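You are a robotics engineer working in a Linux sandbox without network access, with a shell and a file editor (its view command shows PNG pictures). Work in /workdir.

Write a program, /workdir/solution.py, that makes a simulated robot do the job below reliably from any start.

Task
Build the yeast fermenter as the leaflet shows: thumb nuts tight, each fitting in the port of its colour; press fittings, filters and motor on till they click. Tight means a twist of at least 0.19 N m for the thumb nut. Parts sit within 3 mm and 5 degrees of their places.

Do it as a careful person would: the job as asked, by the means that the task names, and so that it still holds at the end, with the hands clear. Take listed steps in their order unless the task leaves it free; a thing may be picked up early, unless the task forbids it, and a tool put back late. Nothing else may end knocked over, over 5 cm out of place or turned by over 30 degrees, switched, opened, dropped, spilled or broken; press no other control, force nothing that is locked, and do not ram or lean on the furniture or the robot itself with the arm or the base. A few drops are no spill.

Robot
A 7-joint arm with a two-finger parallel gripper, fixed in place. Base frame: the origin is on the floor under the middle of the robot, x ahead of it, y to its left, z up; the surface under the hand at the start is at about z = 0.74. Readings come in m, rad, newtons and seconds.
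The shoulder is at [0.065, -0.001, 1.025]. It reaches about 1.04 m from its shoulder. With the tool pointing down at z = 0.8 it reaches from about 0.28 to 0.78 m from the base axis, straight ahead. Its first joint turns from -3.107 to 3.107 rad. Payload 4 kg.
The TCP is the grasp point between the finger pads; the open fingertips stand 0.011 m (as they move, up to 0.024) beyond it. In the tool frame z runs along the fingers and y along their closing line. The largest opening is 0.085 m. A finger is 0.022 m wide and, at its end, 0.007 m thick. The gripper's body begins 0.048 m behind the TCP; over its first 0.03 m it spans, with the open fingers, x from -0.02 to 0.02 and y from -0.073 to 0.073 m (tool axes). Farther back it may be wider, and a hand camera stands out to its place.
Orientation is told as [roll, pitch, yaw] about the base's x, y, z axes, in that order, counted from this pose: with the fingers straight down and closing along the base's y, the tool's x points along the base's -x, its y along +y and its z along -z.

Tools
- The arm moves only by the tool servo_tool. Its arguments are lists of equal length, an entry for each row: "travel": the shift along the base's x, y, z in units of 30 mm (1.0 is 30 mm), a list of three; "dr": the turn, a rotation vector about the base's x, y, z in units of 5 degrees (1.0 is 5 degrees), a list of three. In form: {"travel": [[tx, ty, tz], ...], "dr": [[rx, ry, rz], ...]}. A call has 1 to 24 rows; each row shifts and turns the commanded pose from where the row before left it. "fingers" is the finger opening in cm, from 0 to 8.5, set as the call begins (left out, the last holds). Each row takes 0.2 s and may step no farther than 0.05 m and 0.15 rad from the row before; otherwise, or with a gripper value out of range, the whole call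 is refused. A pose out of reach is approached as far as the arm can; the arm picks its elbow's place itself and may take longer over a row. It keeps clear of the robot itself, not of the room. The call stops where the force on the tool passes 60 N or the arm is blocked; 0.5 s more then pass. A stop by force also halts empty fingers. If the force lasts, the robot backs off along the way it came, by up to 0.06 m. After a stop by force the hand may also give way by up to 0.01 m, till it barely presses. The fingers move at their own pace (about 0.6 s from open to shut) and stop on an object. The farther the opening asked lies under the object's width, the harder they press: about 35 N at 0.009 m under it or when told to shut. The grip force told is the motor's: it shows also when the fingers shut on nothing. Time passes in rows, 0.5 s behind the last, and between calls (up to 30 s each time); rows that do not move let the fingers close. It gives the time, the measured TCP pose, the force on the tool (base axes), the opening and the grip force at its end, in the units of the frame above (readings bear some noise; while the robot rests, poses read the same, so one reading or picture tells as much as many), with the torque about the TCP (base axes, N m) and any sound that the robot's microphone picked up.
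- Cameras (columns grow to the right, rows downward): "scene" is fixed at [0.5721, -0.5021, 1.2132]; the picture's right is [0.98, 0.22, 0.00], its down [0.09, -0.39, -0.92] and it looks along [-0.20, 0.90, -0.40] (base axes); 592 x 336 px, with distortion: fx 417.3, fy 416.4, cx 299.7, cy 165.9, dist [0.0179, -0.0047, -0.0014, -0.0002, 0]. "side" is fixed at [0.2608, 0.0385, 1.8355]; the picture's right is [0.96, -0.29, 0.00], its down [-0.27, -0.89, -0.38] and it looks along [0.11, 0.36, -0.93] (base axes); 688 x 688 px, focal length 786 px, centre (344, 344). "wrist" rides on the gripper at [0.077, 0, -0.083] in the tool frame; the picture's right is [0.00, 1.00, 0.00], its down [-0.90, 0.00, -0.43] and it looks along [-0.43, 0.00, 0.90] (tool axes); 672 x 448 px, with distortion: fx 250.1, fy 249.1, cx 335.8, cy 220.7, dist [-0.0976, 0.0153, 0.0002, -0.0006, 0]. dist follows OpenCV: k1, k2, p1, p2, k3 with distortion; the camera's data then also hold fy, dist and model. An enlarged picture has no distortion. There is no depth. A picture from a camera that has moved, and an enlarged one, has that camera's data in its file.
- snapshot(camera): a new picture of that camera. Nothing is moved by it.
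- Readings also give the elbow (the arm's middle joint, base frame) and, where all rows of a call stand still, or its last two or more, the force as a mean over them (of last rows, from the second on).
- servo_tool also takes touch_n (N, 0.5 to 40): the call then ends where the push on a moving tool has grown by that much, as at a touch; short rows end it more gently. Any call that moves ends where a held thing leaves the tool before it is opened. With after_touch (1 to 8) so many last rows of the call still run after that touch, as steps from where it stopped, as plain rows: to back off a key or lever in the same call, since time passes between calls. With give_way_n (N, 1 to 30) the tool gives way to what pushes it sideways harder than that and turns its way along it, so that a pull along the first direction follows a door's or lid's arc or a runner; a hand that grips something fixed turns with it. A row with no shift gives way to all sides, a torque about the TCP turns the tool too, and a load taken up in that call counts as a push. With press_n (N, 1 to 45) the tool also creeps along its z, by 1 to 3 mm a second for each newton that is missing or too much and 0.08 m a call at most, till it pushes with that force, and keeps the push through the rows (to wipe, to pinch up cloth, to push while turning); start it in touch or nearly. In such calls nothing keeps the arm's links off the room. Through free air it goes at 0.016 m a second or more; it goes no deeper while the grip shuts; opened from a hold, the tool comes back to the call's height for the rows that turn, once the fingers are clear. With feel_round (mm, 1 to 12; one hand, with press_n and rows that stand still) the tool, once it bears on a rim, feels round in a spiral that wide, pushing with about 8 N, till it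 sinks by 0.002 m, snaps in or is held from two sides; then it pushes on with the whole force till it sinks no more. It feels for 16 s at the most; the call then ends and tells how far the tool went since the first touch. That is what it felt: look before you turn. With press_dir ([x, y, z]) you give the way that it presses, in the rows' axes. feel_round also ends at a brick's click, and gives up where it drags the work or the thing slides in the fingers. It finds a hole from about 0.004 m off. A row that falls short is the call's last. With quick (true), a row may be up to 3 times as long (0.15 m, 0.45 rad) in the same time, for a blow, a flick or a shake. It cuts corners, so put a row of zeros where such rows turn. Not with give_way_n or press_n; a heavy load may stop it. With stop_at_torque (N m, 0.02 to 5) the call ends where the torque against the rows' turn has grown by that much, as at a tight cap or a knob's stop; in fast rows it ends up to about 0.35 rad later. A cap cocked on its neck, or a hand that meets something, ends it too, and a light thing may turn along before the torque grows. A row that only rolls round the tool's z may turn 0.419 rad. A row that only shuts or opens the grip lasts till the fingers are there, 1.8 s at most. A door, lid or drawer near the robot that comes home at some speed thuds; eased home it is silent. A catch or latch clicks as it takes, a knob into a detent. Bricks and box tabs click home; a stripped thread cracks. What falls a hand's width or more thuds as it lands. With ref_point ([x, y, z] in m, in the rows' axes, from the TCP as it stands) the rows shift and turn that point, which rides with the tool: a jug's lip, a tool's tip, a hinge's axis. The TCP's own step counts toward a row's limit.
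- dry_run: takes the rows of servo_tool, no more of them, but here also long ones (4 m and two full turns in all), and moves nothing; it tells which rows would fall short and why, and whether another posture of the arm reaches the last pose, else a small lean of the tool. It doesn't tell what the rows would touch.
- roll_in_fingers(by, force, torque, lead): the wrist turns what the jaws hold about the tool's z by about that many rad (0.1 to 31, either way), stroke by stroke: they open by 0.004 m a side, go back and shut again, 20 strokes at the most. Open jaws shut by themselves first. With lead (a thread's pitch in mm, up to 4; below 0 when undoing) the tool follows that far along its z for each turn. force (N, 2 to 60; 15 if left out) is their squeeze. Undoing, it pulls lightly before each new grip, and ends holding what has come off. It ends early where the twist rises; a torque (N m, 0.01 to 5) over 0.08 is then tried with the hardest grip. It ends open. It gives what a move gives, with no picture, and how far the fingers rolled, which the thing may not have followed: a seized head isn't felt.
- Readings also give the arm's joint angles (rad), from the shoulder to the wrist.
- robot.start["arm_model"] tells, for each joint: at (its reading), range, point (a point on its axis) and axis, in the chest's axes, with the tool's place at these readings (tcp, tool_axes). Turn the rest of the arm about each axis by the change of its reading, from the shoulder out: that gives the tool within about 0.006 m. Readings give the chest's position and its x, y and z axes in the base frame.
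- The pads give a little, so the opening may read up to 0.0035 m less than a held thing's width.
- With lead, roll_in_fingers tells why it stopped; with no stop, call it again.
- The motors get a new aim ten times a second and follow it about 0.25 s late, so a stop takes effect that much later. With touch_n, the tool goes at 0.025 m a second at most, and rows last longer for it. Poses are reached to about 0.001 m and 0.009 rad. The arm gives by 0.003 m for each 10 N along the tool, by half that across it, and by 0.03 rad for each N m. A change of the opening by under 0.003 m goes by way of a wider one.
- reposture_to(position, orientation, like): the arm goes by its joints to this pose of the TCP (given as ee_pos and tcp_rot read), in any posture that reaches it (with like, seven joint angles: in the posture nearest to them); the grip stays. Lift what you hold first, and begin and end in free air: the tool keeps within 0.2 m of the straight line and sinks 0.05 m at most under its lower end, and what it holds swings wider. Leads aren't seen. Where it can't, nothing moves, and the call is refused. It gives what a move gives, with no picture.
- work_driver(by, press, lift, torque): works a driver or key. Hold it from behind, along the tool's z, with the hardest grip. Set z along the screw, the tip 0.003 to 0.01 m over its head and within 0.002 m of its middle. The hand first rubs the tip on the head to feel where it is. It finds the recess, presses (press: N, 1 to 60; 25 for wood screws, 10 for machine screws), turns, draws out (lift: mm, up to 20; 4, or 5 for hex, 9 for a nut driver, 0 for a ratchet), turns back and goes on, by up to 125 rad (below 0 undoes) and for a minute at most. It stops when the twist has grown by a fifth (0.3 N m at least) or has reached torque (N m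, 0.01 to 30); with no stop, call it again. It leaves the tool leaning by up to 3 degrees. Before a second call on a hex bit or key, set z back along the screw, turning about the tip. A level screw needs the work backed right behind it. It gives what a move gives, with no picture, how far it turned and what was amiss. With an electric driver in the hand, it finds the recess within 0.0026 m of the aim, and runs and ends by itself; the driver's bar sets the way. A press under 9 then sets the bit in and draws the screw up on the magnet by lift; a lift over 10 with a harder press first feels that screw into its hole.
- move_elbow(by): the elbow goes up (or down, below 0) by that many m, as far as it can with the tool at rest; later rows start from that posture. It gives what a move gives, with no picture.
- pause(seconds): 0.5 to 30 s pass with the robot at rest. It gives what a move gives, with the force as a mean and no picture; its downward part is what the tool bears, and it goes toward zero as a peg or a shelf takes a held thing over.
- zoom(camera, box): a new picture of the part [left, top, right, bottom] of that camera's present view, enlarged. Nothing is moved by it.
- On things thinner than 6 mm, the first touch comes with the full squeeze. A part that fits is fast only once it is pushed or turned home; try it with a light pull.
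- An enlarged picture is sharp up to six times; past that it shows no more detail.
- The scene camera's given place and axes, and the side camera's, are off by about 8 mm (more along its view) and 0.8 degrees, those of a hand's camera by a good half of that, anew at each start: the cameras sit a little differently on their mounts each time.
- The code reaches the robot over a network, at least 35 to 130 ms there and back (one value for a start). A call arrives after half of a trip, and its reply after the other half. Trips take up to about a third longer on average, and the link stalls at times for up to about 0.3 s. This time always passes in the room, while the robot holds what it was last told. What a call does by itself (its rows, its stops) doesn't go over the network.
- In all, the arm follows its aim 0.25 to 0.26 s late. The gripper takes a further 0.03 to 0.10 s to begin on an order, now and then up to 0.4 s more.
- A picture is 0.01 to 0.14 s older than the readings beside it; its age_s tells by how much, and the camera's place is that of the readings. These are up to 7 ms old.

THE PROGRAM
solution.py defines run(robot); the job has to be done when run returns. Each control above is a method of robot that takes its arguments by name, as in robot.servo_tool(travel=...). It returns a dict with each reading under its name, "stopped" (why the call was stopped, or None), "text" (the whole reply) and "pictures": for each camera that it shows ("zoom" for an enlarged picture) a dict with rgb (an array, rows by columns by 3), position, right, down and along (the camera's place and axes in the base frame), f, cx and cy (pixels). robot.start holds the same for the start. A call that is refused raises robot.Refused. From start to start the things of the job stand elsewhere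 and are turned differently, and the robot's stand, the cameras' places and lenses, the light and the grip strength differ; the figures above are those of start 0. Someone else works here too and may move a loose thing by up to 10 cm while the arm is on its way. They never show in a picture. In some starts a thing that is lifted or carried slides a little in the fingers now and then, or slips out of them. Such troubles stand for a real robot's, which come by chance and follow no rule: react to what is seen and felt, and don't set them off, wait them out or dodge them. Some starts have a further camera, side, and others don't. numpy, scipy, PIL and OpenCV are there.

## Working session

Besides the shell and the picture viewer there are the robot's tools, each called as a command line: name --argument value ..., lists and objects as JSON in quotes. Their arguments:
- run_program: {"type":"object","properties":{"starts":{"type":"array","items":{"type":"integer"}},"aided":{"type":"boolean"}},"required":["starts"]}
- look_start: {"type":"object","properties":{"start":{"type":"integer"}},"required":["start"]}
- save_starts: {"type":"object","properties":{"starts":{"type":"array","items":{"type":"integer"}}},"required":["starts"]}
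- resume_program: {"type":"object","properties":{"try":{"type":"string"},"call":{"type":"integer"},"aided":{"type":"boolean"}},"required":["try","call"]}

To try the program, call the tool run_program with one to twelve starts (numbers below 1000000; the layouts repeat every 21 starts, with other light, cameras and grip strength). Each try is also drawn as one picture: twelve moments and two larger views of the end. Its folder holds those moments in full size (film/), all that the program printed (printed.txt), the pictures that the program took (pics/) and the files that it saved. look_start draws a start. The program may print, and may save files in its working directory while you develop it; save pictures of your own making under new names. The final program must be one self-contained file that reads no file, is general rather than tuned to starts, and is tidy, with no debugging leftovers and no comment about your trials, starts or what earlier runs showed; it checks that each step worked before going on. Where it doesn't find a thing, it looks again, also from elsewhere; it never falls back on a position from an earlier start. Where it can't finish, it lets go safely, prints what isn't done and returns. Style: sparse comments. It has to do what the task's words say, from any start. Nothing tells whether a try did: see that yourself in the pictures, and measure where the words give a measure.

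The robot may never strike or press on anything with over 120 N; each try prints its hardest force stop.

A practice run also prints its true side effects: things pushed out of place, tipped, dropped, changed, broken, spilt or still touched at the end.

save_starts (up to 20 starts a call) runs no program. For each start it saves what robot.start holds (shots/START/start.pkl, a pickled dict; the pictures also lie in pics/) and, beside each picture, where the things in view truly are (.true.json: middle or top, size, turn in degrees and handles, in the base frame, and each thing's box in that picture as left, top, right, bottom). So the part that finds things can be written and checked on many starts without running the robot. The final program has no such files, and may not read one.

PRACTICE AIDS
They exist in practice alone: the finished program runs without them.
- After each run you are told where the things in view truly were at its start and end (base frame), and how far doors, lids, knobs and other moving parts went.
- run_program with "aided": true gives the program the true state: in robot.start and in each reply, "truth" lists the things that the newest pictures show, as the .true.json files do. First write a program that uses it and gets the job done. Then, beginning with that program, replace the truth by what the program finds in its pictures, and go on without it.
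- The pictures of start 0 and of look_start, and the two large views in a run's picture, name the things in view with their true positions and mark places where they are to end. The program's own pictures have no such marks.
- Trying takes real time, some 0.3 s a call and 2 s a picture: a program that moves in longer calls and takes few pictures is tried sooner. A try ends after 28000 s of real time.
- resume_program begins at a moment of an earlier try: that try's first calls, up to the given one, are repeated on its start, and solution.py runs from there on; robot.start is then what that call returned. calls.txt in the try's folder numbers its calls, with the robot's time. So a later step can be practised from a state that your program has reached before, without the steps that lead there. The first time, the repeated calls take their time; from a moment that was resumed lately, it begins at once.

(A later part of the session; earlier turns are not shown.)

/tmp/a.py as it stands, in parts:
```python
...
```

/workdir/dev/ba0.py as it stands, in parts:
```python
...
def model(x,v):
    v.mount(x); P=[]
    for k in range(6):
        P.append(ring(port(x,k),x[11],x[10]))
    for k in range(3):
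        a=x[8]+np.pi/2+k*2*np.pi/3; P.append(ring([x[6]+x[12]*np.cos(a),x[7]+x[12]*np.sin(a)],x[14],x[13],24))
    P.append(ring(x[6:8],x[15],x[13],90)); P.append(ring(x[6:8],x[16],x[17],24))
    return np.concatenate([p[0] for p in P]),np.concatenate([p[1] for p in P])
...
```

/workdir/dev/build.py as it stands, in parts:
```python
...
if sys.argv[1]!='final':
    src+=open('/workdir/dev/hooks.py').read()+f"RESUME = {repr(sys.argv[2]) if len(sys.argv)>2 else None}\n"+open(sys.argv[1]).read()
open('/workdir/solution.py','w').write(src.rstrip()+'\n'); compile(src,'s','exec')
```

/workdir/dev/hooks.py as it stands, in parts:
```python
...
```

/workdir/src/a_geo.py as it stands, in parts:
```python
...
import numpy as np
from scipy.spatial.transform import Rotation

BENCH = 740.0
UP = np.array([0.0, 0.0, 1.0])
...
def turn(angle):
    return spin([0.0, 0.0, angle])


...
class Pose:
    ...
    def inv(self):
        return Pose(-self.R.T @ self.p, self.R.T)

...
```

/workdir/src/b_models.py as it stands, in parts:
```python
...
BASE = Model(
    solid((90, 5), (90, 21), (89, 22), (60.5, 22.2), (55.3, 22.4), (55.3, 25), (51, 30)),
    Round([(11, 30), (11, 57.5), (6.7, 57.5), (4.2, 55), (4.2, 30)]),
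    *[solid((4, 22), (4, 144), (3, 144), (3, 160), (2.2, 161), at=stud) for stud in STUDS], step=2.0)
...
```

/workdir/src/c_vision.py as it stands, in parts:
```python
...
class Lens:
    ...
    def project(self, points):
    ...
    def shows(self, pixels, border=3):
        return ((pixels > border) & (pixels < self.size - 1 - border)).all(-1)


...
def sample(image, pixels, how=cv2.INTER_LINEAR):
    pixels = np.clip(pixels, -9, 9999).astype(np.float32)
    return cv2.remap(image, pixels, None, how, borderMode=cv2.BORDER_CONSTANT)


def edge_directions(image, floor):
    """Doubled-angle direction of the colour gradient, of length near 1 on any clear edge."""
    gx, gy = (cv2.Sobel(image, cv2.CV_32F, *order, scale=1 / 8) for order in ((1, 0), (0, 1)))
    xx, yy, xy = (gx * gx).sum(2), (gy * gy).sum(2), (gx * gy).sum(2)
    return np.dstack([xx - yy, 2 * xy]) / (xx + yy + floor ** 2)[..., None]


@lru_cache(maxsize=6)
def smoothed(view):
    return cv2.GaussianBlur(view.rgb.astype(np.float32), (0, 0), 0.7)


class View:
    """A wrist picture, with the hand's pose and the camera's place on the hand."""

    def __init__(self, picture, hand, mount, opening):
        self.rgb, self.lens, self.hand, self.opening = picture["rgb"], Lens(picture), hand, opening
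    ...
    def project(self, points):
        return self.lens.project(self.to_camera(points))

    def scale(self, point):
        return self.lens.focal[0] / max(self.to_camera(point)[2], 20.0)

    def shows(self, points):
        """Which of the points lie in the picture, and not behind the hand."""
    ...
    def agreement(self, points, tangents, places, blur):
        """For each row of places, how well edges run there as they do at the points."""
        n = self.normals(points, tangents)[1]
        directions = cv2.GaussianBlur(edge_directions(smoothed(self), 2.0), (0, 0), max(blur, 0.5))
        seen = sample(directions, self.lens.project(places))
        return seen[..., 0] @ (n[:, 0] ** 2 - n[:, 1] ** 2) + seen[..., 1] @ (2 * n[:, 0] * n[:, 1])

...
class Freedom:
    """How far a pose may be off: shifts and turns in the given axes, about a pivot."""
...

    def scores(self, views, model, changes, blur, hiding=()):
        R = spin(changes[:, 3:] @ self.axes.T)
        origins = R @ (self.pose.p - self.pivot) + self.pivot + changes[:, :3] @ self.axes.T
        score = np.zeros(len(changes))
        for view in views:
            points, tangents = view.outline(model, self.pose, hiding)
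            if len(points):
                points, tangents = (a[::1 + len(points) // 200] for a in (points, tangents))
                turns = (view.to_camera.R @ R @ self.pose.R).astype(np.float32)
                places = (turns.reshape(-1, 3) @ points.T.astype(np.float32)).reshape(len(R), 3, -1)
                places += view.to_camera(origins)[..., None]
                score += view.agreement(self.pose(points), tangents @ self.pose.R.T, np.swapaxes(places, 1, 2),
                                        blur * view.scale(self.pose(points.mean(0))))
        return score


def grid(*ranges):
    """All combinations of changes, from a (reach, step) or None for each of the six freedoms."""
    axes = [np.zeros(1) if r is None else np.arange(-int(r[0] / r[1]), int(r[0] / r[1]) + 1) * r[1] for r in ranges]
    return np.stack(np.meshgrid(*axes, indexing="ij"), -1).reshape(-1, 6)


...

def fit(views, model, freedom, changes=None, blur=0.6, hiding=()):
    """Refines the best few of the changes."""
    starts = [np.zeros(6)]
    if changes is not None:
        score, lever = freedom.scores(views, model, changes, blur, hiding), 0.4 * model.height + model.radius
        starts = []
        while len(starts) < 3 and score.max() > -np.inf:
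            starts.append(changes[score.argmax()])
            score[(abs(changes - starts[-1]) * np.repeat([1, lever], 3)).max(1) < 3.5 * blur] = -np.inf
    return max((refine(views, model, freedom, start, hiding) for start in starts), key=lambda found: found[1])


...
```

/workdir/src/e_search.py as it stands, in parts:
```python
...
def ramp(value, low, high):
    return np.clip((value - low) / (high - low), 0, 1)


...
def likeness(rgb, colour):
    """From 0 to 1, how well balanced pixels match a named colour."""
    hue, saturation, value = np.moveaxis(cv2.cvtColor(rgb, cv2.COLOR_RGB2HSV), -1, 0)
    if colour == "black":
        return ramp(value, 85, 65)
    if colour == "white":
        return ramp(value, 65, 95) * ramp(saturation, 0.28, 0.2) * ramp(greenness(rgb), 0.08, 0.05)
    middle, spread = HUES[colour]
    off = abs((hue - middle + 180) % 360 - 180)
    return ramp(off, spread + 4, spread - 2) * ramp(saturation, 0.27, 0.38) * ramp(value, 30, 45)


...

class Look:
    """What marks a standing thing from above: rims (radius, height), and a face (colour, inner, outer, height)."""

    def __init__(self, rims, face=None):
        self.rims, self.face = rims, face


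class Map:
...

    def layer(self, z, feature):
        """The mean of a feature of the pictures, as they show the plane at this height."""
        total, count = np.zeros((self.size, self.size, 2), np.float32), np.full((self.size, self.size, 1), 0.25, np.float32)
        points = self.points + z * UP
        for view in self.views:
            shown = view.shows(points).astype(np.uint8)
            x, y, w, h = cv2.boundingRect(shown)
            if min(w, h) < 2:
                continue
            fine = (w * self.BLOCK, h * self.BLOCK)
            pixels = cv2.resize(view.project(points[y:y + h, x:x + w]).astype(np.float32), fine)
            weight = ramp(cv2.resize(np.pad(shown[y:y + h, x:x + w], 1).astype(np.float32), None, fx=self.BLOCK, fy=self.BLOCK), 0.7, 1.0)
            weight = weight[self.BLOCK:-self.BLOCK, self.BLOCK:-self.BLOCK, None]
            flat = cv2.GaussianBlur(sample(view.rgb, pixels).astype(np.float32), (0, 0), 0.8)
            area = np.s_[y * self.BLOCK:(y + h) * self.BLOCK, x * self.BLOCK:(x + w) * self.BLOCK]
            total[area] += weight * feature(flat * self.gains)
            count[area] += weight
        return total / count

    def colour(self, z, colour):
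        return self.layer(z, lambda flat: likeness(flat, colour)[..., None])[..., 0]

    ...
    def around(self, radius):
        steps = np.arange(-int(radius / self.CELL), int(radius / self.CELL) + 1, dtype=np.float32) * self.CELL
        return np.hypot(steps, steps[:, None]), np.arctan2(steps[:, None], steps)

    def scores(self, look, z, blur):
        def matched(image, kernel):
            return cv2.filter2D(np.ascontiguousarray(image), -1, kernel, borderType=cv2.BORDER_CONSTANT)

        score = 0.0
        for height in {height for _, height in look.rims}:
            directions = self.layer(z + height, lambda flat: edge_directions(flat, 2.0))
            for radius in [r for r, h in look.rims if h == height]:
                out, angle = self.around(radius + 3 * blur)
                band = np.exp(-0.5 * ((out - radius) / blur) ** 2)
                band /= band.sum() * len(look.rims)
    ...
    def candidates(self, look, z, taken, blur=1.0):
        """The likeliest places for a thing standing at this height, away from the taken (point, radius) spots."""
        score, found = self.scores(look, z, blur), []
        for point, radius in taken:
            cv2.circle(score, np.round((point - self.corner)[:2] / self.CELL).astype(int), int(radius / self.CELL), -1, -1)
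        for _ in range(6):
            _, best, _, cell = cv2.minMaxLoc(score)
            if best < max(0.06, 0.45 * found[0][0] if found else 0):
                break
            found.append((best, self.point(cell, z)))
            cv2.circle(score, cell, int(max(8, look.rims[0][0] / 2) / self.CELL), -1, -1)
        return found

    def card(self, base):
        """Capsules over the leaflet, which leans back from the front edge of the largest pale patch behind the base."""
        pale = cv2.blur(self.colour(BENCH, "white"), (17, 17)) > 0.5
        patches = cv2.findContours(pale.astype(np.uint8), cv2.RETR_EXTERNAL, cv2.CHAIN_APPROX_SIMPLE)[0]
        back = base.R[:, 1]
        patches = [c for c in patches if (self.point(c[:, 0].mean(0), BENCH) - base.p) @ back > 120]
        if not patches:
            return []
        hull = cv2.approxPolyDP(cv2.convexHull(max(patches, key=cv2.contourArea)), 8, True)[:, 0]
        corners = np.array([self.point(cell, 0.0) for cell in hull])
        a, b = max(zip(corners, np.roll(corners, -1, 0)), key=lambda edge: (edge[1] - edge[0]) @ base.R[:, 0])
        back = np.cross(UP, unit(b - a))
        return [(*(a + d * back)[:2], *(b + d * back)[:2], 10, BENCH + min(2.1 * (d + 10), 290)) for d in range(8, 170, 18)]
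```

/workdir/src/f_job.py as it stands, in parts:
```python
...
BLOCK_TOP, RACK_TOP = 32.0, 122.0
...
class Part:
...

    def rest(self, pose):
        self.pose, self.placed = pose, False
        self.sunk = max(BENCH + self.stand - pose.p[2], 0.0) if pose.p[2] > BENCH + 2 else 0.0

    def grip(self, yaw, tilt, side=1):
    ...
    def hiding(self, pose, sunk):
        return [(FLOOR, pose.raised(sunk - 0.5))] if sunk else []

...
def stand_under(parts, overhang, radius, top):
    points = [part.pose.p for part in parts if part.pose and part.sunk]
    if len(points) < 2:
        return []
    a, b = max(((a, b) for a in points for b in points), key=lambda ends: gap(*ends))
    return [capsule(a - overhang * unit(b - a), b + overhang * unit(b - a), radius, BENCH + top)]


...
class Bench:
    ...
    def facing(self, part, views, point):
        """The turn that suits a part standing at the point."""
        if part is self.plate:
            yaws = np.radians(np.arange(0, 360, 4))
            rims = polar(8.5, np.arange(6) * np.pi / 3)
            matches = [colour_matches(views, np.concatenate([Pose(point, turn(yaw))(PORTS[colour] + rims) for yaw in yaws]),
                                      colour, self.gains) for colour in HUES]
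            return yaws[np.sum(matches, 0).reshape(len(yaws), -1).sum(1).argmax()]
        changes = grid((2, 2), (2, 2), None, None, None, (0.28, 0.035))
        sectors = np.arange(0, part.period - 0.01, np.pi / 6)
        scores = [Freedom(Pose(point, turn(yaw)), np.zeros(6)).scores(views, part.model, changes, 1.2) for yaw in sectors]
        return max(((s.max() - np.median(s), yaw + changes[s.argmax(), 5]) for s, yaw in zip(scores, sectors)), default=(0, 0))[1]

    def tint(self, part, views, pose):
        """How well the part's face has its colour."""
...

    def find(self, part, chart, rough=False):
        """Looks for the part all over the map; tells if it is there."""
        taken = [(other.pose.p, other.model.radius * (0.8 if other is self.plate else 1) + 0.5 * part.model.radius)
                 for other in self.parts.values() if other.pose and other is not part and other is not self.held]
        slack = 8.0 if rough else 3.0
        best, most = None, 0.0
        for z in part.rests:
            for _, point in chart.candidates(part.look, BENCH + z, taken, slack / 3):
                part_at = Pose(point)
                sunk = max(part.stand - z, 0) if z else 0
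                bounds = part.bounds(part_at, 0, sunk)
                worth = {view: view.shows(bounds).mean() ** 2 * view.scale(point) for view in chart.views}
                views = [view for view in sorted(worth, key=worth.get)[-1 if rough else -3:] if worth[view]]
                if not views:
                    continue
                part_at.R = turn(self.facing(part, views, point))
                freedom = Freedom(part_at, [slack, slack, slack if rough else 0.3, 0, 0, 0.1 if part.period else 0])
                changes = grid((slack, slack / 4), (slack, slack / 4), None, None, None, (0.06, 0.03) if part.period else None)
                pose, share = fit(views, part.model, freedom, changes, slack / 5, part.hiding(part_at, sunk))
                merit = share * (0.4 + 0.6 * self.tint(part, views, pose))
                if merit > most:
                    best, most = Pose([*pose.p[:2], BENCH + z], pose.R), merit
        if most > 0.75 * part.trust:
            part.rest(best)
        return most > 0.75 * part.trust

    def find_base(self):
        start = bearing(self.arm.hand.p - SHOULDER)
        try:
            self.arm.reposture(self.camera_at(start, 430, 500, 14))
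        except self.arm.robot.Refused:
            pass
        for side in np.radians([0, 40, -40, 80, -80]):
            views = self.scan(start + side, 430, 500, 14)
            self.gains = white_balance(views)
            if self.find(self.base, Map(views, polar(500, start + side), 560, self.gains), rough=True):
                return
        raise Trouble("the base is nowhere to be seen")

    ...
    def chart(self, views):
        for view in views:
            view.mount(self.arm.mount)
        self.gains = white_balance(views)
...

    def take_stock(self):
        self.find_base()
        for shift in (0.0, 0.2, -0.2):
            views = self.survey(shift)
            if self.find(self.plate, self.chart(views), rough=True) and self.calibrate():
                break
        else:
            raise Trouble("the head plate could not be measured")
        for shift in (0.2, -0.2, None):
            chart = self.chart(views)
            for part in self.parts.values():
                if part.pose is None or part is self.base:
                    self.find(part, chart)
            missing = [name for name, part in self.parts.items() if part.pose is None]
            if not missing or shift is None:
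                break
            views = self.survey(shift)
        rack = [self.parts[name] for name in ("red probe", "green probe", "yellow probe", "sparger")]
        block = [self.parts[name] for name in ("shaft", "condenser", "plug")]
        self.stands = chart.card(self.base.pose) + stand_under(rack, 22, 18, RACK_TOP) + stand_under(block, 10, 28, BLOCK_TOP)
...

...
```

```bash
        self.measure_base()

    def measure_base(self):
        base, views = self.base, []
        for roll in (-1.3, 0.0, 1.3):
            R = hand_axes(bearing(base.pose.p - SHOULDER) + np.pi + roll)
            self.travel(Pose(base.pose.p + R @ [-10, 0, 0] + 215 * UP, R), 85)
            self.arm.wait(2)
            views.append(self.arm.view_of(base.bounds(base.pose, 6)))
        freedom = Freedom(base.pose, [3, 3, 0.3, 0, 0, 0.05])
        pose, share = fit(views, BASE, freedom, grid((4, 1), (4, 1), None, None, None, (0.05, 0.025)))
        if share < base.trust:
            raise Trouble("the base could not be measured")
        base.pose = Pose([*pose.p[:2], BENCH], pose.R)

    def measure(self, part, reach=9.0, rise=0.3):
        """The pose of a standing part that is near where it is thought to be, or None."""
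        view = self.arm.view_of(part.bounds(part.pose, max(reach, rise) + 3, part.sunk))
        freedom = Freedom(part.pose, [reach, reach, rise, 0, 0, 0.2 if part.period else 0])
        changes = grid((reach, 1), (reach, 1), (rise, 1), None, None, (0.06, 0.03) if part.period else None)
        pose, share = fit([view], part.model, freedom, changes, hiding=part.hiding(part.pose, part.sunk))
        return pose if share * (0.4 + 0.6 * self.tint(part, [view], pose)) > 0.9 * part.trust else None

    def search(self, part):
        """Finds a part that is not where it was: first near there, then all over the bench."""
        if part.pose:
            azimuth, radius = bearing(part.pose.p - SHOULDER), gap(part.pose.p, SHOULDER)
            ahead = np.clip(radius - 130, 400, 560)
            tilt = np.clip(np.degrees(np.arctan2(radius - ahead, 360)) + 6, -6, 36)
            views = [view for side in (-0.25, 0.25) for view in self.scan(azimuth + side, ahead, 370, tilt)]
            if self.find(part, Map(views, part.pose.p, 150 + part.model.radius, self.gains)):
                return
        for shift in (0.0, 0.2):
            if self.find(part, self.chart(self.survey(shift))):
                return
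        raise Trouble(f"the {part.name} is nowhere to be seen")


# ---------------------------------------------------------------- the job

NUT_SEAT, NUT_TORQUE = 153.5, 0.26


class Job(Bench):
    def plan_grip(self, part, tilts=(0, 10, -10, 18, -18, 26, 34, 42)):
        yaws = np.arange(24) * np.pi / 12
        if part.model is IMPELLER:
            yaws = part.pose.yaw + np.pi / 2 + np.arange(6) * np.pi / 3
        elif part.model is PLATE:
            yaws = part.pose.yaw + np.arange(6) * np.pi / 3
        elif part.model is CAGE:
            yaws = part.pose.yaw + np.add.outer(np.arange(4) * np.pi / 2, np.radians([28, 45, 62])).ravel()
        candidates = [(part.grip(yaw, tilt, side), (400 if part.model is NUT else 80) * abs(tilt))
                      for tilt in np.radians(tilts) for yaw in yaws for side in ((1, -1) if part.off else (1,))]
        return self.choose(candidates, part.opening, part, max(part.sunk + 12, part.above_tips + 30))

    def reach_for(self, part):
        """Brings the open fingers round the part."""
        for _ in range(4):
            if part.pose is None:
                self.search(part)
            grip, before = self.plan_grip(part), part.pose
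            self.travel(grip.raised(part.above_tips + 30), part.opening)
            pose = self.measure(part)
            if pose:
                break
            self.search(part)
        else:
            raise Trouble(f"the {part.name} could not be measured")
        part.pose = pose
        grip = grip.turned(wrap(pose.yaw - before.yaw) * UP, before.p).shifted(pose.p - before.p)
        self.arm.line(grip.raised(part.above_tips + 4))
        if self.arm.line(grip, touch_n=8):
            raise Trouble(f"the fingers met something on their way to the {part.name}")

    def holding(self):
        width = self.held.width
        return max(width - 5.0, 0.7) < self.arm.opening < width + 2.5

    def pick(self, part):
        arm = self.arm
        self.reach_for(part)
        arm.fingers(0)
        self.held, self.in_hand = part, arm.hand.inv() @ part.pose
        self.in_hand.p[1] = np.sign(self.in_hand.p[1]) * part.off
        if not self.holding():
            self.held = None
            arm.fingers(part.opening)
            raise Trouble(f"the fingers missed the {part.name}")
        if arm.line(arm.aim.raised(part.sunk + 15), step=20) or not self.holding():
            raise Trouble(f"the {part.name} could not be lifted")

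    @property
    def carried(self):
        return self.arm.hand @ self.in_hand

    def measure_held(self, hiding=()):
        part, arm = self.held, self.arm
        view = arm.view_of(part.bounds(self.carried, 9))
        pose, closing = view.hand @ self.in_hand, view.hand.R[:, 1]
        axes = np.column_stack([np.cross(closing, UP), closing, UP])
        pivot = view.hand([0, 0, fingertips(part.width) - part.pad])
        freedom = Freedom(pose, [0.5, 0.4, 4, 0.03 if part.off else 0.004, 0.03, 0.05 if part.period or part.off else 0], axes, pivot)
        found, share = fit([view], part.model, freedom, grid((2, 1), None, (10, 1), None, (0.1, 0.02), None), hiding=hiding)
        if share > 0.7 * part.trust:
            self.in_hand = view.hand.inv() @ found
        return share > 0.7 * part.trust

    def hand_for(self, pose):
        return pose @ self.in_hand.inv()

    def bring(self, seat, entry, stop=0.0):
        """Holds the part just over its guide, which it meets `entry` above the seat; gives the seat, turned as it suits."""
        part, arm = self.held, self.arm
        step = part.period if part.model in (PLATE, CAGE) else np.pi / 12
        seats = [seat @ Pose([0, 0, stop], turn(yaw)) for yaw in np.arange(0, 2 * np.pi - 0.01, step)]
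        hand = self.choose([(self.hand_for(s), 0) for s in seats], part.opening, lift=entry + 14 - stop)
        seat = (hand @ self.in_hand).raised(-stop)
        self.travel(self.hand_for(seat.raised(entry + 14)))
        if not self.holding() or not self.measure_held():
            raise Trouble(f"the {part.name} is not in the fingers as it should be")
        if not part.period:
            seat = Pose(seat.p, seat.R @ turn(wrap(self.carried.yaw - seat.yaw)))
        arm.line(self.hand_for(seat.raised(entry + 3)), rest=1)
        for _ in range(3):
            miss = (seat.p - self.carried.p) * [1, 1, 0]
            if abs(miss).max() < 0.6:
                break
            arm.line(arm.aim.shifted(miss), rest=1)
        return seat

    def lower(self, seat, to, touch):
        """Lowers the part to a height over its seat, or till it touches; gives the height that it has then."""
        self.arm.line(self.arm.aim.raised(seat.p[2] + to - self.carried.p[2]), touch_n=touch)
        return self.carried.p[2] - seat.p[2]

    def let_go(self, seat, sunk=0.0):
        part = self.held
        self.arm.fingers(part.opening)
        self.held, part.pose, part.sunk, part.placed = None, seat, sunk, True
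        self.arm.line(self.arm.aim.raised(part.above_tips + 30), step=25, rest=1)

    def check_seated(self, part, tolerance=2.5):
        pose = self.measure(part, 2.0, 6.0)
        return pose

    def stack(self, part, height, entry, stop):
        seat = self.bring(self.base.pose.raised(height), entry, stop)
        if self.lower(seat, stop or -4, 6) > stop + 2.5:
            self.measure_held()
            if self.carried.p[2] - seat.p[2] > stop + 2.5:
                raise Trouble(f"the {part.name} does not go down")
        self.let_go(seat)
        self.check_seated(part)

    def roll(self, by):
        """Turns the nut in the fingers; gives how far, and whether it came tight."""
        rolled = 0.0
        while rolled < by - 0.5:
            reply = self.arm.call("roll_in_fingers", by=min(by - rolled, 31.0), force=15, torque=NUT_TORQUE, lead=1.0)
            self.arm.aim = self.arm.hand
            rolled += max(abs(reply["fingers rolled"]), 0.1)
            if reply["stopped"]:
                return rolled, "torque asked" in reply["stopped"]
        return rolled, False

    def start_nut(self, part, stud):
        seat = self.bring(self.base.pose @ Pose(stud + NUT_SEAT * UP), 9)
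        if self.lower(seat, 0, 4) > 9:
            raise Trouble(f"{part.name} does not go on")
        self.roll(27)
        self.let_go(seat.raised(1.5))
        self.check_seated(part)

    def tighten(self, part):
        grip = self.plan_grip(part, (0,))
        self.travel(grip.raised(part.above_tips + 10), part.opening)
        self.arm.line(grip, touch_n=8)
        rolled, tight = self.roll(30)
        self.held = part
        self.let_go(Pose([*part.pose.p[:2], BENCH + NUT_SEAT]))
        self.check_seated(part)
        return rolled, tight

    def press_on(self, part, seat, entry, sunk):
        arm = self.arm
        seat = self.bring(seat, entry)
        arm.heard = ""
        if self.lower(seat, -4, 5) > 6 and "snap" not in arm.heard:
            raise Trouble(f"the {part.name} does not go in")
        for force in (12, 20, 26):
            if "snap" not in arm.heard:
                arm.follow([arm.aim] * 4, press_n=force, press_dir=[0, 0, -1])
        if "snap" not in arm.heard:
            raise Trouble(f"the {part.name} does not click")
        self.let_go(seat, sunk)
        self.check_seated(part)

    def recover(self, part):
        """Draws the hand back after a step that failed."""
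        arm = self.arm
        if self.held and not self.holding():
            self.held = None
        arm.line(arm.aim.raised(50), step=20)

    def install(self, name, step, *where):
        part = self.parts[name]
        for attempts_left in range(4, -1, -1):
            try:
                if self.held is not part:
                    self.pick(part)
                return step(part, *where)
            except Trouble:
                if not attempts_left:
                    raise
                self.recover(part)

    def tighten_nuts(self):
        for name in ("nut 3", "nut 1", "nut 2", "nut 3", "nut 1", "nut 2"):
            self.tighten(self.parts[name])

    def measure_plate(self):
        plate, views = self.plate, []
        for roll in (-0.9, 0.9):
            R = hand_axes(bearing(plate.pose.p - SHOULDER) + np.pi + roll)
            self.travel(Pose(plate.pose.p + 100 * UP, R), 60)
            self.arm.wait(2)
            views.append(self.arm.view_of(plate.bounds(plate.pose, 6)))
        nuts = [(part.model, part.pose) for part in self.parts.values() if part.model is NUT]
        pose, share = fit(views, PLATE, Freedom(plate.pose, [1, 1, 1, 0.01, 0.01, 0.02]), hiding=nuts)
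        if share > plate.trust:
            plate.pose = pose

    def fitting(self, name, colour, stem):
        self.install(name, self.press_on, self.plate.pose @ Pose(PORTS[colour] - stem * UP), stem, stem)

    def filter_on(self, name, fitting):
        below = self.parts[fitting]
        self.install(name, self.press_on, below.pose @ Pose((below.model.height - 10) * UP), 10, 0)

    def steps(self):
        yield "finding the parts", self.take_stock
        for name, *where in (("shaft", 29.5, 28, 0), ("lower impeller", 63.5, 101, 38), ("spacer", 77.5, 87, 23),
                             ("upper impeller", 105.5, 59, 0), ("glass", 22.3, 139, 0), ("cage", 30, 131, 28),
                             ("gasket", 133.3, 28, 0), ("head plate", 145, 20, 0)):
            yield name, partial(self.install, name, self.stack, *where)
        for number, stud in enumerate(STUDS, 1):
            yield f"nut {number}", partial(self.install, f"nut {number}", self.start_nut, stud)
        yield "tightening the nuts", self.tighten_nuts
        yield "measuring the head plate", self.measure_plate
        for name, colour, stem in (("yellow probe", "yellow", 100), ("green probe", "green", 100), ("red probe", "red", 100),
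                                   ("plug", "white", 22), ("condenser", "orange", 22), ("sparger", "blue", 110)):
            yield name, partial(self.fitting, name, colour, stem)
        for name, fitting in (("orange filter", "condenser"), ("blue filter", "sparger")):
            yield name, partial(self.filter_on, name, fitting)
        yield "motor", lambda: self.install("motor", self.press_on, self.plate.pose @ Pose(15.2 * UP), 14, 0)


def run(robot):
    job = Job(robot)
    steps = list(job.steps())
    for done, (_, step) in enumerate(steps):
        try:
            step()
        except Trouble as trouble:
            print(f"Stopped: {trouble}. Not done: {', '.join(name for name, _ in steps[done:])}.")
            break
    else:
        print("The fermenter is built.")
EOF
sed -i 's/^from functools import lru_cache/from functools import lru_cache, partial/' src/a_geo.py
cat > dev/hooks.py <<'EOF'


# ---- dev hooks
import pickle, time, re, os, traceback
np.set_printoptions(precision=2, suppress=True, linewidth=200)
COUNT = [0]
FITS = []
T0 = time.time()
TRUTH = {}
JOB = [None]
LOG = open('log.txt', 'w', buffering=1)
def log(*a): print(*a, file=LOG)


class Spy:
    def __init__(self, robot):
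        self._r = robot; self.start = robot.start; self.Refused = robot.Refused

    def __getattr__(self, name):
        def f(**k):
            try: r = getattr(self._r, name)(**k)
            except self.Refused as e:
                COUNT[0] += 1; log(f'  #{COUNT[0]} REFUSED {name} {e}'); raise
            COUNT[0] += 1
            if r.get('truth') is not None: TRUTH[COUNT[0]] = r['truth']
            if name not in ('zoom', 'snapshot'):
                known = ('time_s','ee_pos','tcp_rot','force','mean force','ft_torque','grip_width','finger_force','joint angles','elbow','joints allow','chest')
                extra = [l for l in r['text'].split('\n') if l and not l.startswith(known)]
                o = {a: (round(b, 2) if isinstance(b, float) else b) for a, b in k.items() if a not in ('travel', 'dr', 'position', 'orientation', 'like') and b is not None}
                log(f"  #{COUNT[0]} t={r['time_s']:.0f}/{time.time()-T0:.0f} {name[:5]}{len(k.get('travel',[]))} {o or ''} p={np.round(np.array(r['ee_pos'])*1000,1).tolist()} F={r.get('mean force',r['force'])} T={r['ft_torque']} w={r['grip_width']*1000:.1f}/{r['finger_force']:.0f} j3,7={r['joint angles'][2]:.1f},{r['joint angles'][6]:.1f}", (r['stopped'] or '')[:90], [e[:300] for e in extra if not e.startswith('stopped in row')] or '')
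            return r
        return f


def overlay(v, model, pose, hiding=()):
    im = (255*(v.rgb/255.)**0.8).astype(np.uint8)[...,::-1].copy(); P, T = v.outline(model, pose, hiding)
    if len(P):
        sc = v.scale(pose(P.mean(0))); px, n, w = v.snap(pose(P), T@pose.R.T, max(1.2, 0.3*sc)); uv = v.project(pose(P))
        ok = (abs(((uv-px)*n).sum(1)) < 0.9*max(1, 0.3*sc)) & (w > 0.4)
        for u, o in zip(uv, ok): cv2.circle(im, tuple(np.round(u*16).astype(int)), 12, (255,255,0) if o else (255,0,255), -1, cv2.LINE_AA, 4)
    return im


def mname(model):
    return next((k for k, v in globals().items() if v is model and k.isupper()), 'X')


_fit, _vinit = fit, View.__init__
def _vi(self, picture, hand, mount, opening):
    _vinit(self, picture, hand, mount, opening); self.call = COUNT[0]
    with open('views.pkl', 'ab') as f:
        pickle.dump((COUNT[0], {k: (cv2.imencode('.png', v)[1] if k == 'rgb' else v) for k, v in picture.items()}, hand.p, hand.R, opening, mount.p, mount.R), f)
View.__init__ = _vi
QUIET = [0]
TN = dict(SHAFT='shaft', IMPELLER='impeller', SPACER='spacer', GLASS='glass', CAGE='cage', GASKET='gasket', PLATE='plate', NUT='nut', PROBE='probe', THIN_PROBE='probe', SPARGER='sparger', CONDENSER='condenser', PLUG='plug', FILTER='filter', MOTOR='motor', BASE='base')


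def true_off(model, pose, call):
    c = pose([0, 11.3 if model is PLATE else 0, model.height / 2])
    ts = [t for t in TRUTH.get(call, []) if TN.get(mname(model), '?') in t['name']]
    if not ts: return ''
    t = min(ts, key=lambda t: np.linalg.norm(np.array(t['centre']) * 1000 - c))
    return f"err={c - np.array(t['centre']) * 1000} ttilt={t['tilt']}"


def fit(views, model, freedom, changes=None, blur=0.6, hiding=(), **k):
    pose, share = _fit(views, model, freedom, changes, blur, hiding, **k)
    if QUIET[0]: return pose, share
    P = lambda p: (p.p, p.R)
    who = traceback.extract_stack()[-2].name
    FITS.append(dict(model=mname(model), who=who, views=[(v.call, P(v.hand), P(v.camera), v.opening) for v in views], pose=P(pose), share=share,
                     start=P(freedom.pose), spread=freedom.spread, axes=freedom.axes, pivot=freedom.pivot, hiding=[(mname(m), P(p)) for m, p in hiding], truth=TRUTH.get(views[-1].call)))
    log(f'  fit@{views[-1].call} {who} {mname(model)} {share:.2f} at={pose.p} d={freedom.axes.T @ (pose.p - freedom.pose.p)} r={np.degrees(freedom.axes.T @ twist(pose.R @ freedom.pose.R.T))}', true_off(model, pose, views[-1].call))
    cv2.imwrite(f'fit_{views[-1].call:03d}_{mname(model)}.jpg', overlay(views[-1], model, pose, hiding))
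    pickle.dump(FITS, open('fits.pkl', 'wb'))
    return pose, share


def traced(cls, name, quiet=False, show=lambda self, a, r: r):
    old = getattr(cls, name)
    def new(self, *a, **k):
        QUIET[0] += quiet
        try: r = old(self, *a, **k)
        finally: QUIET[0] -= quiet
        log(f' {name}', *[x.name for x in a if isinstance(x, Part)], show(self, a, r))
        return r
    setattr(cls, name, new)
traced(Bench, 'find', True, lambda s, a, r: (r, a[0].pose and (a[0].pose.p, round(np.degrees(wrap(a[0].pose.yaw))))))
traced(Bench, 'calibrate', True, lambda s, a, r: (r, (CAMERA.inv() @ s.arm.mount).p))
traced(Bench, 'choose', False, lambda s, a, r: f'roll={wrist_roll(r):.1f} tilt={180-np.degrees(r.lean):.0f} room={clearance(r(hand_cloud(a[1])), s.obstacles(a[2] if len(a) > 2 else None)):.1f} reach={reach_margin(r):.0f}')
traced(Job, 'lower', False, lambda s, a, r: f'{r:.1f} miss={(s.carried.p - a[0].p)[:2]} lean={np.degrees(s.carried.lean):.1f}')
traced(Job, 'roll')
_tinit = Trouble.__init__
def _ti(self, *a): _tinit(self, *a); log('TROUBLE', *a); TROUBLES.append(f'#{COUNT[0]} {str(a[0])[:70]}')
Trouble.__init__ = _ti
TROUBLES = []


def freeze(x):
    if isinstance(x, Pose): return ('POSE', x.p, x.R)
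    if isinstance(x, dict): return {k: freeze(v) for k, v in x.items()}
    return x
def thaw(x):
    if isinstance(x, tuple) and len(x) == 3 and isinstance(x[0], str) and x[0] == 'POSE': return Pose(x[1], x[2])
    if isinstance(x, dict): return {k: thaw(v) for k, v in x.items()}
    return x


def checkpoint(job, tag):
    s = dict(count=COUNT[0], tag=tag, job={k: v for k, v in job.__dict__.items() if k not in ('arm', 'parts', 'held', 'base', 'plate')}, held=job.held and job.held.name,
             parts={n: {k: v for k, v in p.__dict__.items() if k in ('pose', 'placed', 'sunk', 'home')} for n, p in job.parts.items()},
             arm={k: v for k, v in job.arm.__dict__.items() if k in ('aim', 'mount')}, reply={k: v for k, v in job.arm.reply.items() if k != 'pictures'})
    pickle.dump(freeze(s), open(f'ck_{COUNT[0]}.pkl', 'wb'))
    log(f'== {COUNT[0]} {tag}')


def restore(robot, path):
    s = thaw(pickle.load(open(path, 'rb')))
    robot.start = dict(s['reply'], pictures=pickle.load(open('/workdir/shots/0/start.pkl', 'rb'))['pictures'])
    job = Job(robot); job.__dict__.update(s['job']); job.arm.__dict__.update(s['arm']); COUNT[0] = s['count']
    for n, p in s['parts'].items(): job.parts[n].__dict__.update(p)
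    job.held = job.parts[s['held']] if s['held'] else None
    return job, s['tag']


def dev_run(robot, skip=(), until=None):
    pickle.dump(robot.start.get('truth'), open('truth.pkl', 'wb'))
    robot = Spy(robot)
    job, tag = restore(robot, RESUME) if RESUME else (Job(robot), None)
    name = None
    try:
        for name, step in job.steps():
            if tag and name != tag: continue
            tag = None
            if name.startswith(skip): continue
            checkpoint(job, name)
            step()
            if name == until: break
        end = 'END'
    except Trouble as e:
        end = f'GAVE UP at {name}'
    except Exception:
        log(traceback.format_exc()); end = f'CRASH at {name} ' + traceback.format_exc()[-200:]
    pickle.dump(TRUTH, open('truths.pkl', 'wb'))
    log(end); print(end, f'{time.time()-T0:.0f}s cpu {time.process_time():.0f}', TROUBLES[:5])
EOF
cat > dev/exp5.py <<'EOF'
def run(robot): dev_run(robot, skip=('nut', 'tight'))
EOF
cat > /tmp/a.py <<'EOF'
exec(open('/workdir/dev/data.py').read())
class R: start=pickle.load(open('shots/0/start.pkl','rb'))
for s in (10,20,7):
    r,tr,m=load11(s)
    vs=[mkview(x,CAMERA) for k,x in enumerate(r[7:]) if k%5]
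    j=Job(R); t0=time.time()
    get=lambda k:[np.array(t['centre'])*1000 for t in tr if k in t['name']]
    mid=(get('glass')[0]+get('shaft')[0])/2
    j.gains=white_balance(vs)
    print(s,j.gains,j.find(j.base,Map(vs,mid,560,j.gains),True),j.base.pose.p,np.degrees(j.base.pose.yaw))
    print(j.find(j.plate,j.chart(vs),True),j.plate.pose.p,np.degrees(j.plate.pose.yaw),[t['yaw'] for t in tr if 'plate' in t['name']])
    j.arm.mount=m; ch=j.chart(vs)
    for p in j.parts.values():
        ok=j.find(p,ch); C=np.array([t['centre'] for t in tr])*1000
        print('  ',p.name,ok,p.pose and (p.pose.p.round(),round(np.degrees(p.pose.yaw)),min(gap(c,p.pose.p) for c in C).__round__(1)),end=';')
    print('\ncard',np.array(ch.card(j.base.pose))[0],time.time()-t0)
EOF
python3 /tmp/a.py
```

```text
10 [0.85 0.95 1.01] True [380.15 463.79 740.  ] 78.4020115896844
True [135.53 515.65 740.  ] -48.448619047669794 [-49.0]
   base True (array([382., 467., 740.]), -45, 161.3);   head plate True (array([135., 518., 740.]), -49, 11.4);   gasket True (array([-14., 625., 740.]), 0, 0.3);   cage True (array([124., 766., 740.]), 31, 0.4);   glass True (array([279., 656., 740.]), 0, 0.3);   motor True (array([672.,  44., 740.]), 0, 207.8);   yellow probe True (array([720., 319., 762.]), 0, 0.6);   green probe True (array([681., 351., 762.]), 0, 0.4);   red probe True (array([642., 382., 762.]), 0, 0.2);   sparger True (array([759., 289., 752.]), 0, 0.6);   orange filter True (array([547.,  42., 748.]), 0, 99.8);   blue filter True (array([508.,  81., 748.]), 0, 44.9);   lower impeller True (array([434., 155., 748.]), 15, 0.8);   upper impeller True (array([910.,  -3., 748.]), 4, 328.5);   plug True (array([598., 228., 750.]), 0, 55.5);   spacer True (array([476., 113., 748.]), 0, 0.2);   condenser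 True (array([550., 254., 750.]), 0, 0.7);   shaft True (array([501., 280., 744.]), 0, 0.3);   nut 1 True (array([600., 472., 740.]), 0, 0.3);   nut 2 True (array([211., 357., 740.]), 0, 0.3);   nut 3 True (array([401., 627., 740.]), 0, 0.6);
card [297.39 848.16 582.39 600.66  10.   777.8 ] 139.15539002418518
20 [0.98 1.01 0.97] True [386.35 467.08 740.  ] -44.66496878707574
True [149.25 511.55 740.  ] -45.0677016331887 [-45.0]
   base True (array([382., 466., 740.]), -45, 159.6);   head plate True (array([145., 513., 740.]), -45, 11.5);   gasket True (array([ -9., 688., 740.]), 0, 0.2);   cage True (array([125., 779., 740.]), 64, 0.2);   glass True (array([263., 670., 740.]), 0, 0.6);   motor True (array([660., 134., 740.]), 0, 136.4);   yellow probe True (array([706., 295., 762.]), 0, 0.4);   green probe True (array([682., 339., 762.]), 0, 0.3);   red probe True (array([658., 382., 762.]), 0, 0.5);   sparger True (array([730., 251., 752.]), 0, 0.2);   orange filter False None;   blue filter True (array([453., 136., 748.]), 0, 45.5);   lower impeller True (array([319., 263., 748.]), 16, 0.6);   upper impeller True (array([912.,  -6., 748.]), 3, 314.9);   plug True (array([575., 255., 750.]), 0, 55.2);   spacer True (array([420., 166., 748.]), 0, 0.6);   condenser True (array([530., 286., 750.]), 0, 0.5);   shaft True (array([485., 318., 744.]), 0, 0.7);   nut 1 True (array([553., 490., 740.]), 0, 0.3);   nut 2 True (array([ 57., 585., 740.]), 0, 0.2);   nut 3 True (array([-100.,  906.,  740.]), 0, 235.8);
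card [627.99 399.1  725.49 215.35  10.   777.8 ] 103.10753107070923
7 [0.89 0.97 0.98] True [ 323.15 -381.12  740.  ] -248.3556061958087
True [ 366.38 -120.56  740.  ] -144.23999250104643 [-144.0]
   base True (array([ 325., -382.,  740.]), -250, 130.3);   head plate True (array([ 368., -123.,  740.]), -144, 12.0);   gasket True (array([517.,  21., 740.]), 0, 0.7);   cage True (array([ 675., -131.,  740.]), 36, 0.3);   glass True (array([ 523., -293.,  740.]), 0, 0.4);   motor True (array([  54., -688.,  740.]), 0, 141.6);   yellow probe True (array([ 239., -668.,  762.]), 0, 0.5);   green probe True (array([ 249., -619.,  762.]), 0, 0.4);   red probe True (array([ 259., -570.,  762.]), 0, 0.6);   sparger True (array([ 230., -718.,  752.]), 0, 0.8);   orange filter True (array([ -53., -598.,  748.]), 0, 99.5);   blue filter True (array([ -20., -554.,  748.]), 0, 44.3);   lower impeller True (array([  43., -471.,  748.]), -7, 0.7);   upper impeller True (array([  92., -407.,  748.]), -7, 0.5);   plug True (array([  87., -607.,  750.]), 0, 55.5);   spacer True (array([   7., -519.,  748.]), 0, 0.4);   condenser True (array([ 121., -563.,  750.]), 0, 0.6);   shaft True (array([ 154., -520.,  744.]), 0, 0.4);   nut 1 True (array([ 398., -500.,  740.]), 0, 0.6);   nut 2 True (array([-116., -507.,  740.]), 0, 1.0);   nut 3 True (array([ -33., -591.,  740.]), 0, 82.2);
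card [ 259.89 -676.24  281.14 -592.49   10.    777.8 ] 134.47474336624146
```

```bash
cd /workdir && sed -i 's/for s in (10,20,7):/import cProfile,pstats\npr=cProfile.Profile(); pr.enable()\nfor s in (10,):/' /tmp/a.py && echo 'pr.disable(); pstats.Stats(pr).sort_stats("cumtime").print_stats(28)' >> /tmp/a.py && python3 /tmp/a.py | tail -36 | cut -c1-130
```

```text
         3605637 function calls (3554767 primitive calls) in 124.820 seconds

   Ordered by: cumulative time
   List reduced from 364 to 28 due to restriction <28>

   ncalls  tottime  percall  cumtime  percall filename:lineno(function)
       23    0.019    0.001  123.988    5.391 <string>:951(find)
       29    0.079    0.003   73.450    2.533 <string>:754(candidates)
       29    0.156    0.005   73.311    2.528 <string>:735(scores)
       68    7.597    0.112   45.878    0.675 <string>:706(layer)
       77    0.016    0.000   38.379    0.498 <string>:401(fit)
      975    7.470    0.008   31.363    0.032 <string>:258(edge_directions)
      135    0.004    0.000   27.823    0.206 <string>:736(matched)
      135   27.601    0.204   27.601    0.204 {filter2D}
53072/2288    0.052    0.000   24.700    0.011 {built-in method builtins.max}
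      308    0.005    0.000   24.682    0.080 <string>:410(<genexpr>)
      231    0.141    0.001   24.677    0.107 <string>:378(refine)
      128    0.194    0.002   24.673    0.193 <string>:356(scores)
    91725   21.544    0.000   21.544    0.000 {method 'reduce' of 'numpy.ufunc' objects}
    50241    0.137    0.000   20.002    0.000 {method 'sum' of 'numpy.ndarray' objects}
      303    0.301    0.001   17.074    0.056 <string>:310(agreement)
      672    0.015    0.000   16.382    0.024 <string>:741(<lambda>)
      881    0.133    0.000   15.722    0.018 <string>:296(outline)
     3523    4.758    0.001   14.218    0.004 <string>:287(shows)
       26    0.001    0.000   13.096    0.504 <string>:725(colour)
      881    0.130    0.000   11.411    0.013 <string>:147(edges)
       77    0.018    0.000   11.213    0.146 <string>:929(facing)
      924    0.674    0.001    8.976    0.010 <string>:336(settle)
    19635    0.906    0.000    7.864    0.000 <string>:391(residuals)
     2216    1.265    0.001    6.656    0.003 <string>:317(snap)
     8210    0.109    0.000    6.270    0.001 <string>:253(sample)
   117249    5.355    0.000    5.839    0.000 <string>:59(__call__)
    56910    0.190    0.000    5.525    0.000 <string>:281(project)
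```

```bash
cd /workdir && python3 - <<'EOF'
p='/workdir/src/c_vision.py'; s=open(p).read()
old=s[s.index('    xx, yy, xy ='):s.index('@lru_cache(maxsize=6)')]
new='''    xx, yy, xy = (cv2.transform(a * b, np.ones((1, 3), np.float32)) for a, b in ((gx, gx), (gy, gy), (gx, gy)))
    strength = xx + yy + floor ** 2
    return cv2.merge([(xx - yy) / strength, 2 * xy / strength])


'''
s=s.replace(old,new)
s=s.replace("@lru_cache(maxsize=6)\ndef smoothed(view):\n    return cv2.GaussianBlur(view.rgb.astype(np.float32), (0, 0), 0.7)\n",
"""@lru_cache(maxsize=6)
def smoothed(view):
    return cv2.GaussianBlur(view.rgb.astype(np.float32), (0, 0), 0.7)


@lru_cache(maxsize=3)
def edge_field(view, blur):
    return cv2.GaussianBlur(edge_directions(smoothed(view), 2.0), (0, 0), max(blur, 0.5))
""")
s=s.replace('''        directions = cv2.GaussianBlur(edge_directions(smoothed(self), 2.0), (0, 0), max(blur, 0.5))
        seen = sample(directions, self.lens.project(places))''','''        seen = sample(edge_field(self, round(blur, 1)), self.lens.project(places))''')
s=s.replace('''                points, tangents = (a[::1 + len(points) // 200] for a in (points, tangents))
''','''                stride = 1 + len(points) // 200
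                points, tangents = points[::stride], tangents[::stride]
''').replace('''                score += view.agreement(self.pose(points), tangents @ self.pose.R.T, np.swapaxes(places, 1, 2),
                                        blur * view.scale(self.pose(points.mean(0))))''','''                score += stride * view.agreement(self.pose(points), tangents @ self.pose.R.T, np.swapaxes(places, 1, 2),
                                                 blur * view.scale(self.pose(points.mean(0))))''')
s=s.replace("def fit(views, model, freedom, changes=None, blur=0.6, hiding=()):","def fit(views, model, freedom, changes=None, blur=0.6, hiding=(), tries=3):").replace("while len(starts) < 3","while len(starts) < tries")
open(p,'w').write(s)

p='/workdir/src/e_search.py'; s=open(p).read()
old=s[s.index('    def layer('):s.index('    def colour(self')]
new='''    def layer(self, z, feature, depth):
        """The mean of a feature of the pictures, as they show the plane at this height."""
        total, count = np.zeros((depth, self.size, self.size), np.float32), np.full((self.size, self.size), 0.25, np.float32)
        points = self.points + z * UP
        for view in self.views:
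            shown = view.shows(points).astype(np.uint8)
            x, y, w, h = cv2.boundingRect(shown)
            if min(w, h) < 2:
                continue
            pixels = cv2.resize(view.project(points[y:y + h, x:x + w]).astype(np.float32), (w * self.BLOCK, h * self.BLOCK))
            weight = cv2.resize(np.pad(np.float32(shown[y:y + h, x:x + w]), 1), None, fx=self.BLOCK, fy=self.BLOCK)
            weight = ramp(weight[self.BLOCK:-self.BLOCK, self.BLOCK:-self.BLOCK], 0.7, 1.0)
            flat = cv2.GaussianBlur(cv2.transform(np.float32(sample(view.rgb, pixels)), np.diag(self.gains)), (0, 0), 0.8)
            area = np.s_[..., y * self.BLOCK:(y + h) * self.BLOCK, x * self.BLOCK:(x + w) * self.BLOCK]
            total[area] += weight * np.array(cv2.split(feature(flat)))
            count[area] += weight
        return total / count

'''
s=s.replace(old,new)
s=s.replace("lambda flat: likeness(flat, colour)[..., None])[..., 0]","lambda flat: likeness(flat, colour), 1)[0]")
old=s[s.index('    def scores('):s.index('        for point, radius in taken')]
new='''    @lru_cache(maxsize=2)
    def scores(self, look, z, blur):
        score = 0.0
        for height in {height for _, height in look.rims}:
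            directions = self.layer(z + height, lambda flat: edge_directions(flat, 2.0), 2)
            radii = [radius for radius, level in look.rims if level == height]
            out, angle = self.around(max(radii) + 3 * blur)
            bands = [np.exp(-0.5 * ((out - radius) / blur) ** 2) for radius in radii]
            band = sum(band / band.sum() for band in bands) / len(look.rims)
            score += matched(directions[0], band * np.cos(2 * angle)) + matched(directions[1], band * np.sin(2 * angle))
        if look.face:
            colour, inner, outer, height = look.face
            out = self.around(outer)[0]
            face = np.float32((out >= inner) & (out <= outer))
            score *= matched(self.colour(z + height, colour), face / face.sum())
        return score

    def candidates(self, look, z, taken, blur):
        """The likeliest places for a thing standing at this height, away from the taken (point, radius) spots."""
        score, found = self.scores(look, z, blur).copy(), []
'''
s=s.replace(old,new)
s=s.replace('''class Look:
    """What marks a standing thing from above: rims (radius, height), and a face (colour, inner, outer, height)."""

    def __init__(self, rims, face=None):
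        self.rims, self.face = rims, face
''','''def matched(image, kernel):
    return fftconvolve(image, kernel, "same")


class Look(NamedTuple):
    """What marks a standing thing from above: rims (radius, height), and a face (colour, inner, outer, height)."""
    rims: tuple
    face: tuple = ()
''')
s=s.replace("np.moveaxis(cv2.cvtColor(rgb, cv2.COLOR_RGB2HSV), -1, 0)","cv2.split(cv2.cvtColor(rgb, cv2.COLOR_RGB2HSV))")
s=s.replace("    off = abs((hue - middle + 180) % 360 - 180)\n","    off = 180 - abs(abs(hue - middle) - 180)\n")
open(p,'w').write(s)
p='/workdir/src/a_geo.py'; s=open(p).read()
s=s.replace("from functools import lru_cache, partial\n","from functools import lru_cache, partial\nfrom typing import NamedTuple\n").replace("from scipy.spatial","from scipy.signal import fftconvolve\nfrom scipy.spatial")
open(p,'w').write(s)
import re
p='/workdir/src/f_job.py'; s=open(p).read()
s=re.sub(r'Look\(\[(.*?)\]',lambda m:'Look(('+m[1]+(',' if m[1].count('(')==1 else '')+')',s)
s=s.replace("(s.max() - np.median(s), yaw","(s.max(), yaw")
old=s[s.index('    def find(self, part'):s.index('    def find_base')]
new='''    def merit(self, part, views, pose, share):
        """Above 1 where the part is surely there."""
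        return share * (0.4 + 0.6 * self.tint(part, views, pose)) / part.trust

    def examine(self, part, views, point, slack):
        """The merit and pose of the part, standing about at the point."""
        sunk = part.sunk_at(point)
        bounds = part.bounds(Pose(point), 0, sunk)
        worth = {view: view.shows(bounds).mean() ** 2 * view.scale(point) for view in views}
        views = [view for view in sorted(worth, key=worth.get)[-1 if slack > 5 else -3:] if worth[view]]
        if not views:
            return 0.0, None
        pose = Pose(point, turn(self.facing(part, views, point)))
        freedom = Freedom(pose, [slack, slack, slack if slack > 5 else 0.3, 0, 0, 0.1 if part.period else 0])
        changes = grid((slack, slack / 4), (slack, slack / 4), None, None, None, (0.06, 0.03) if part.period else None)
        pose, share = fit(views, part.model, freedom, changes, slack / 5, part.hiding(pose, sunk), 1)
        return self.merit(part, views, pose, share), Pose([*pose.p[:2], point[2]], pose.R)

    def find(self, part, chart, slack=3.0):
        """Looks for the part all over the map; tells if it is there."""
        taken = [(other.pose.p, other.model.radius * (0.8 if other is self.plate else 1) + 0.5 * part.model.radius)
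                 for other in self.parts.values() if other.pose and other is not part and other is not self.held]
        points = (point for z in part.rests for _, point in chart.candidates(part.look, BENCH + z, taken, slack / 3))
        best, most = None, 0.8
        for point in points:
            merit, pose = self.examine(part, chart.views, point, slack)
            if merit > most:
                best, most = pose, merit
            if most > 1.2:
                break
        if best:
            part.rest(best)
        return bool(best)

'''
s=s.replace(old,new).replace("rough=True)","8.0)")
s=s.replace('''        self.pose, self.placed = pose, False
        self.sunk = max(BENCH + self.stand - pose.p[2], 0.0) if pose.p[2] > BENCH + 2 else 0.0
''','''        self.pose, self.sunk, self.placed = pose, self.sunk_at(pose.p), False
''').replace('''    def rest(self, pose):''','''    def sunk_at(self, point):
        return max(BENCH + self.stand - point[2], 0.0) if point[2] > BENCH + 2 else 0.0

    def rest(self, pose):''')
s=s.replace("return pose if share * (0.4 + 0.6 * self.tint(part, [view], pose)) > 0.9 * part.trust else None","return pose if self.merit(part, [view], pose, share) > 0.9 else None")
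s=s.replace('''        freedom = Freedom(base.pose, [3, 3, 0.3, 0, 0, 0.05])
        pose, share = fit(views, BASE, freedom, grid((4, 1), (4, 1), None, None, None, (0.05, 0.025)))
''','''        changes = grid((4, 1), (4, 1), None, None, None, (0.06, 0.03))
        turns = [Freedom(base.pose @ Pose(R=turn(yaw)), [3, 3, 0.3, 0, 0, 0.05]) for yaw in np.radians([0, 115, -115, 130, -130])]
        pose, share = max((fit(views, BASE, freedom, changes, tries=1) for freedom in turns), key=lambda found: found[1])
''')
s=s.replace('''        self.stands = chart.card(self.base.pose) + stand_under(rack, 22, 18, RACK_TOP) + stand_under(block, 10, 28, BLOCK_TOP)
        self.measure_base()
''','''        self.stands = stand_under(rack, 22, 18, RACK_TOP) + stand_under(block, 10, 28, BLOCK_TOP)
        self.measure_base()
        self.stands += chart.card(self.base.pose)
''')
open(p,'w').write(s)
p='/workdir/src/e_search.py'; s=open(p).read()
s=s.replace('''        back = base.R[:, 1]
        patches = [c for c in patches if (self.point(c[:, 0].mean(0), BENCH) - base.p) @ back > 120]
''','''        middles = [base.inv()(self.point(patch[:, 0].mean(0), BENCH)) for patch in patches]
        patches = [patch for patch, (x, y, _) in zip(patches, middles) if y > 140 and x < 0.4 * y]
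''')
open(p,'w').write(s)
p='/workdir/dev/hooks.py'; s=open(p).read()
s=s.replace("traced(Bench, 'calibrate'","traced(Bench, 'examine', False, lambda s, a, r: f'{r[0]:.2f} {a[2]}')\ntraced(Bench, 'calibrate'")
open(p,'w').write(s)
EOF
python3 /tmp/a.py | cut -c1-1500 | head -22 | cut -c1-1500 | awk 'NR<5{print} NR>=5{print substr($0,1,100)}'
```

```text
Traceback (most recent call last):
  File "/tmp/a.py", line 12, in <module>
    print(s,j.gains,j.find(j.base,Map(vs,mid,560,j.gains),True),j.base.pose.p,np.degrees(j.base.pose.yaw))
                                                                ^^^^^^^^^^^^^
AttributeError: 'NoneType' object has no attribute 'p'
```

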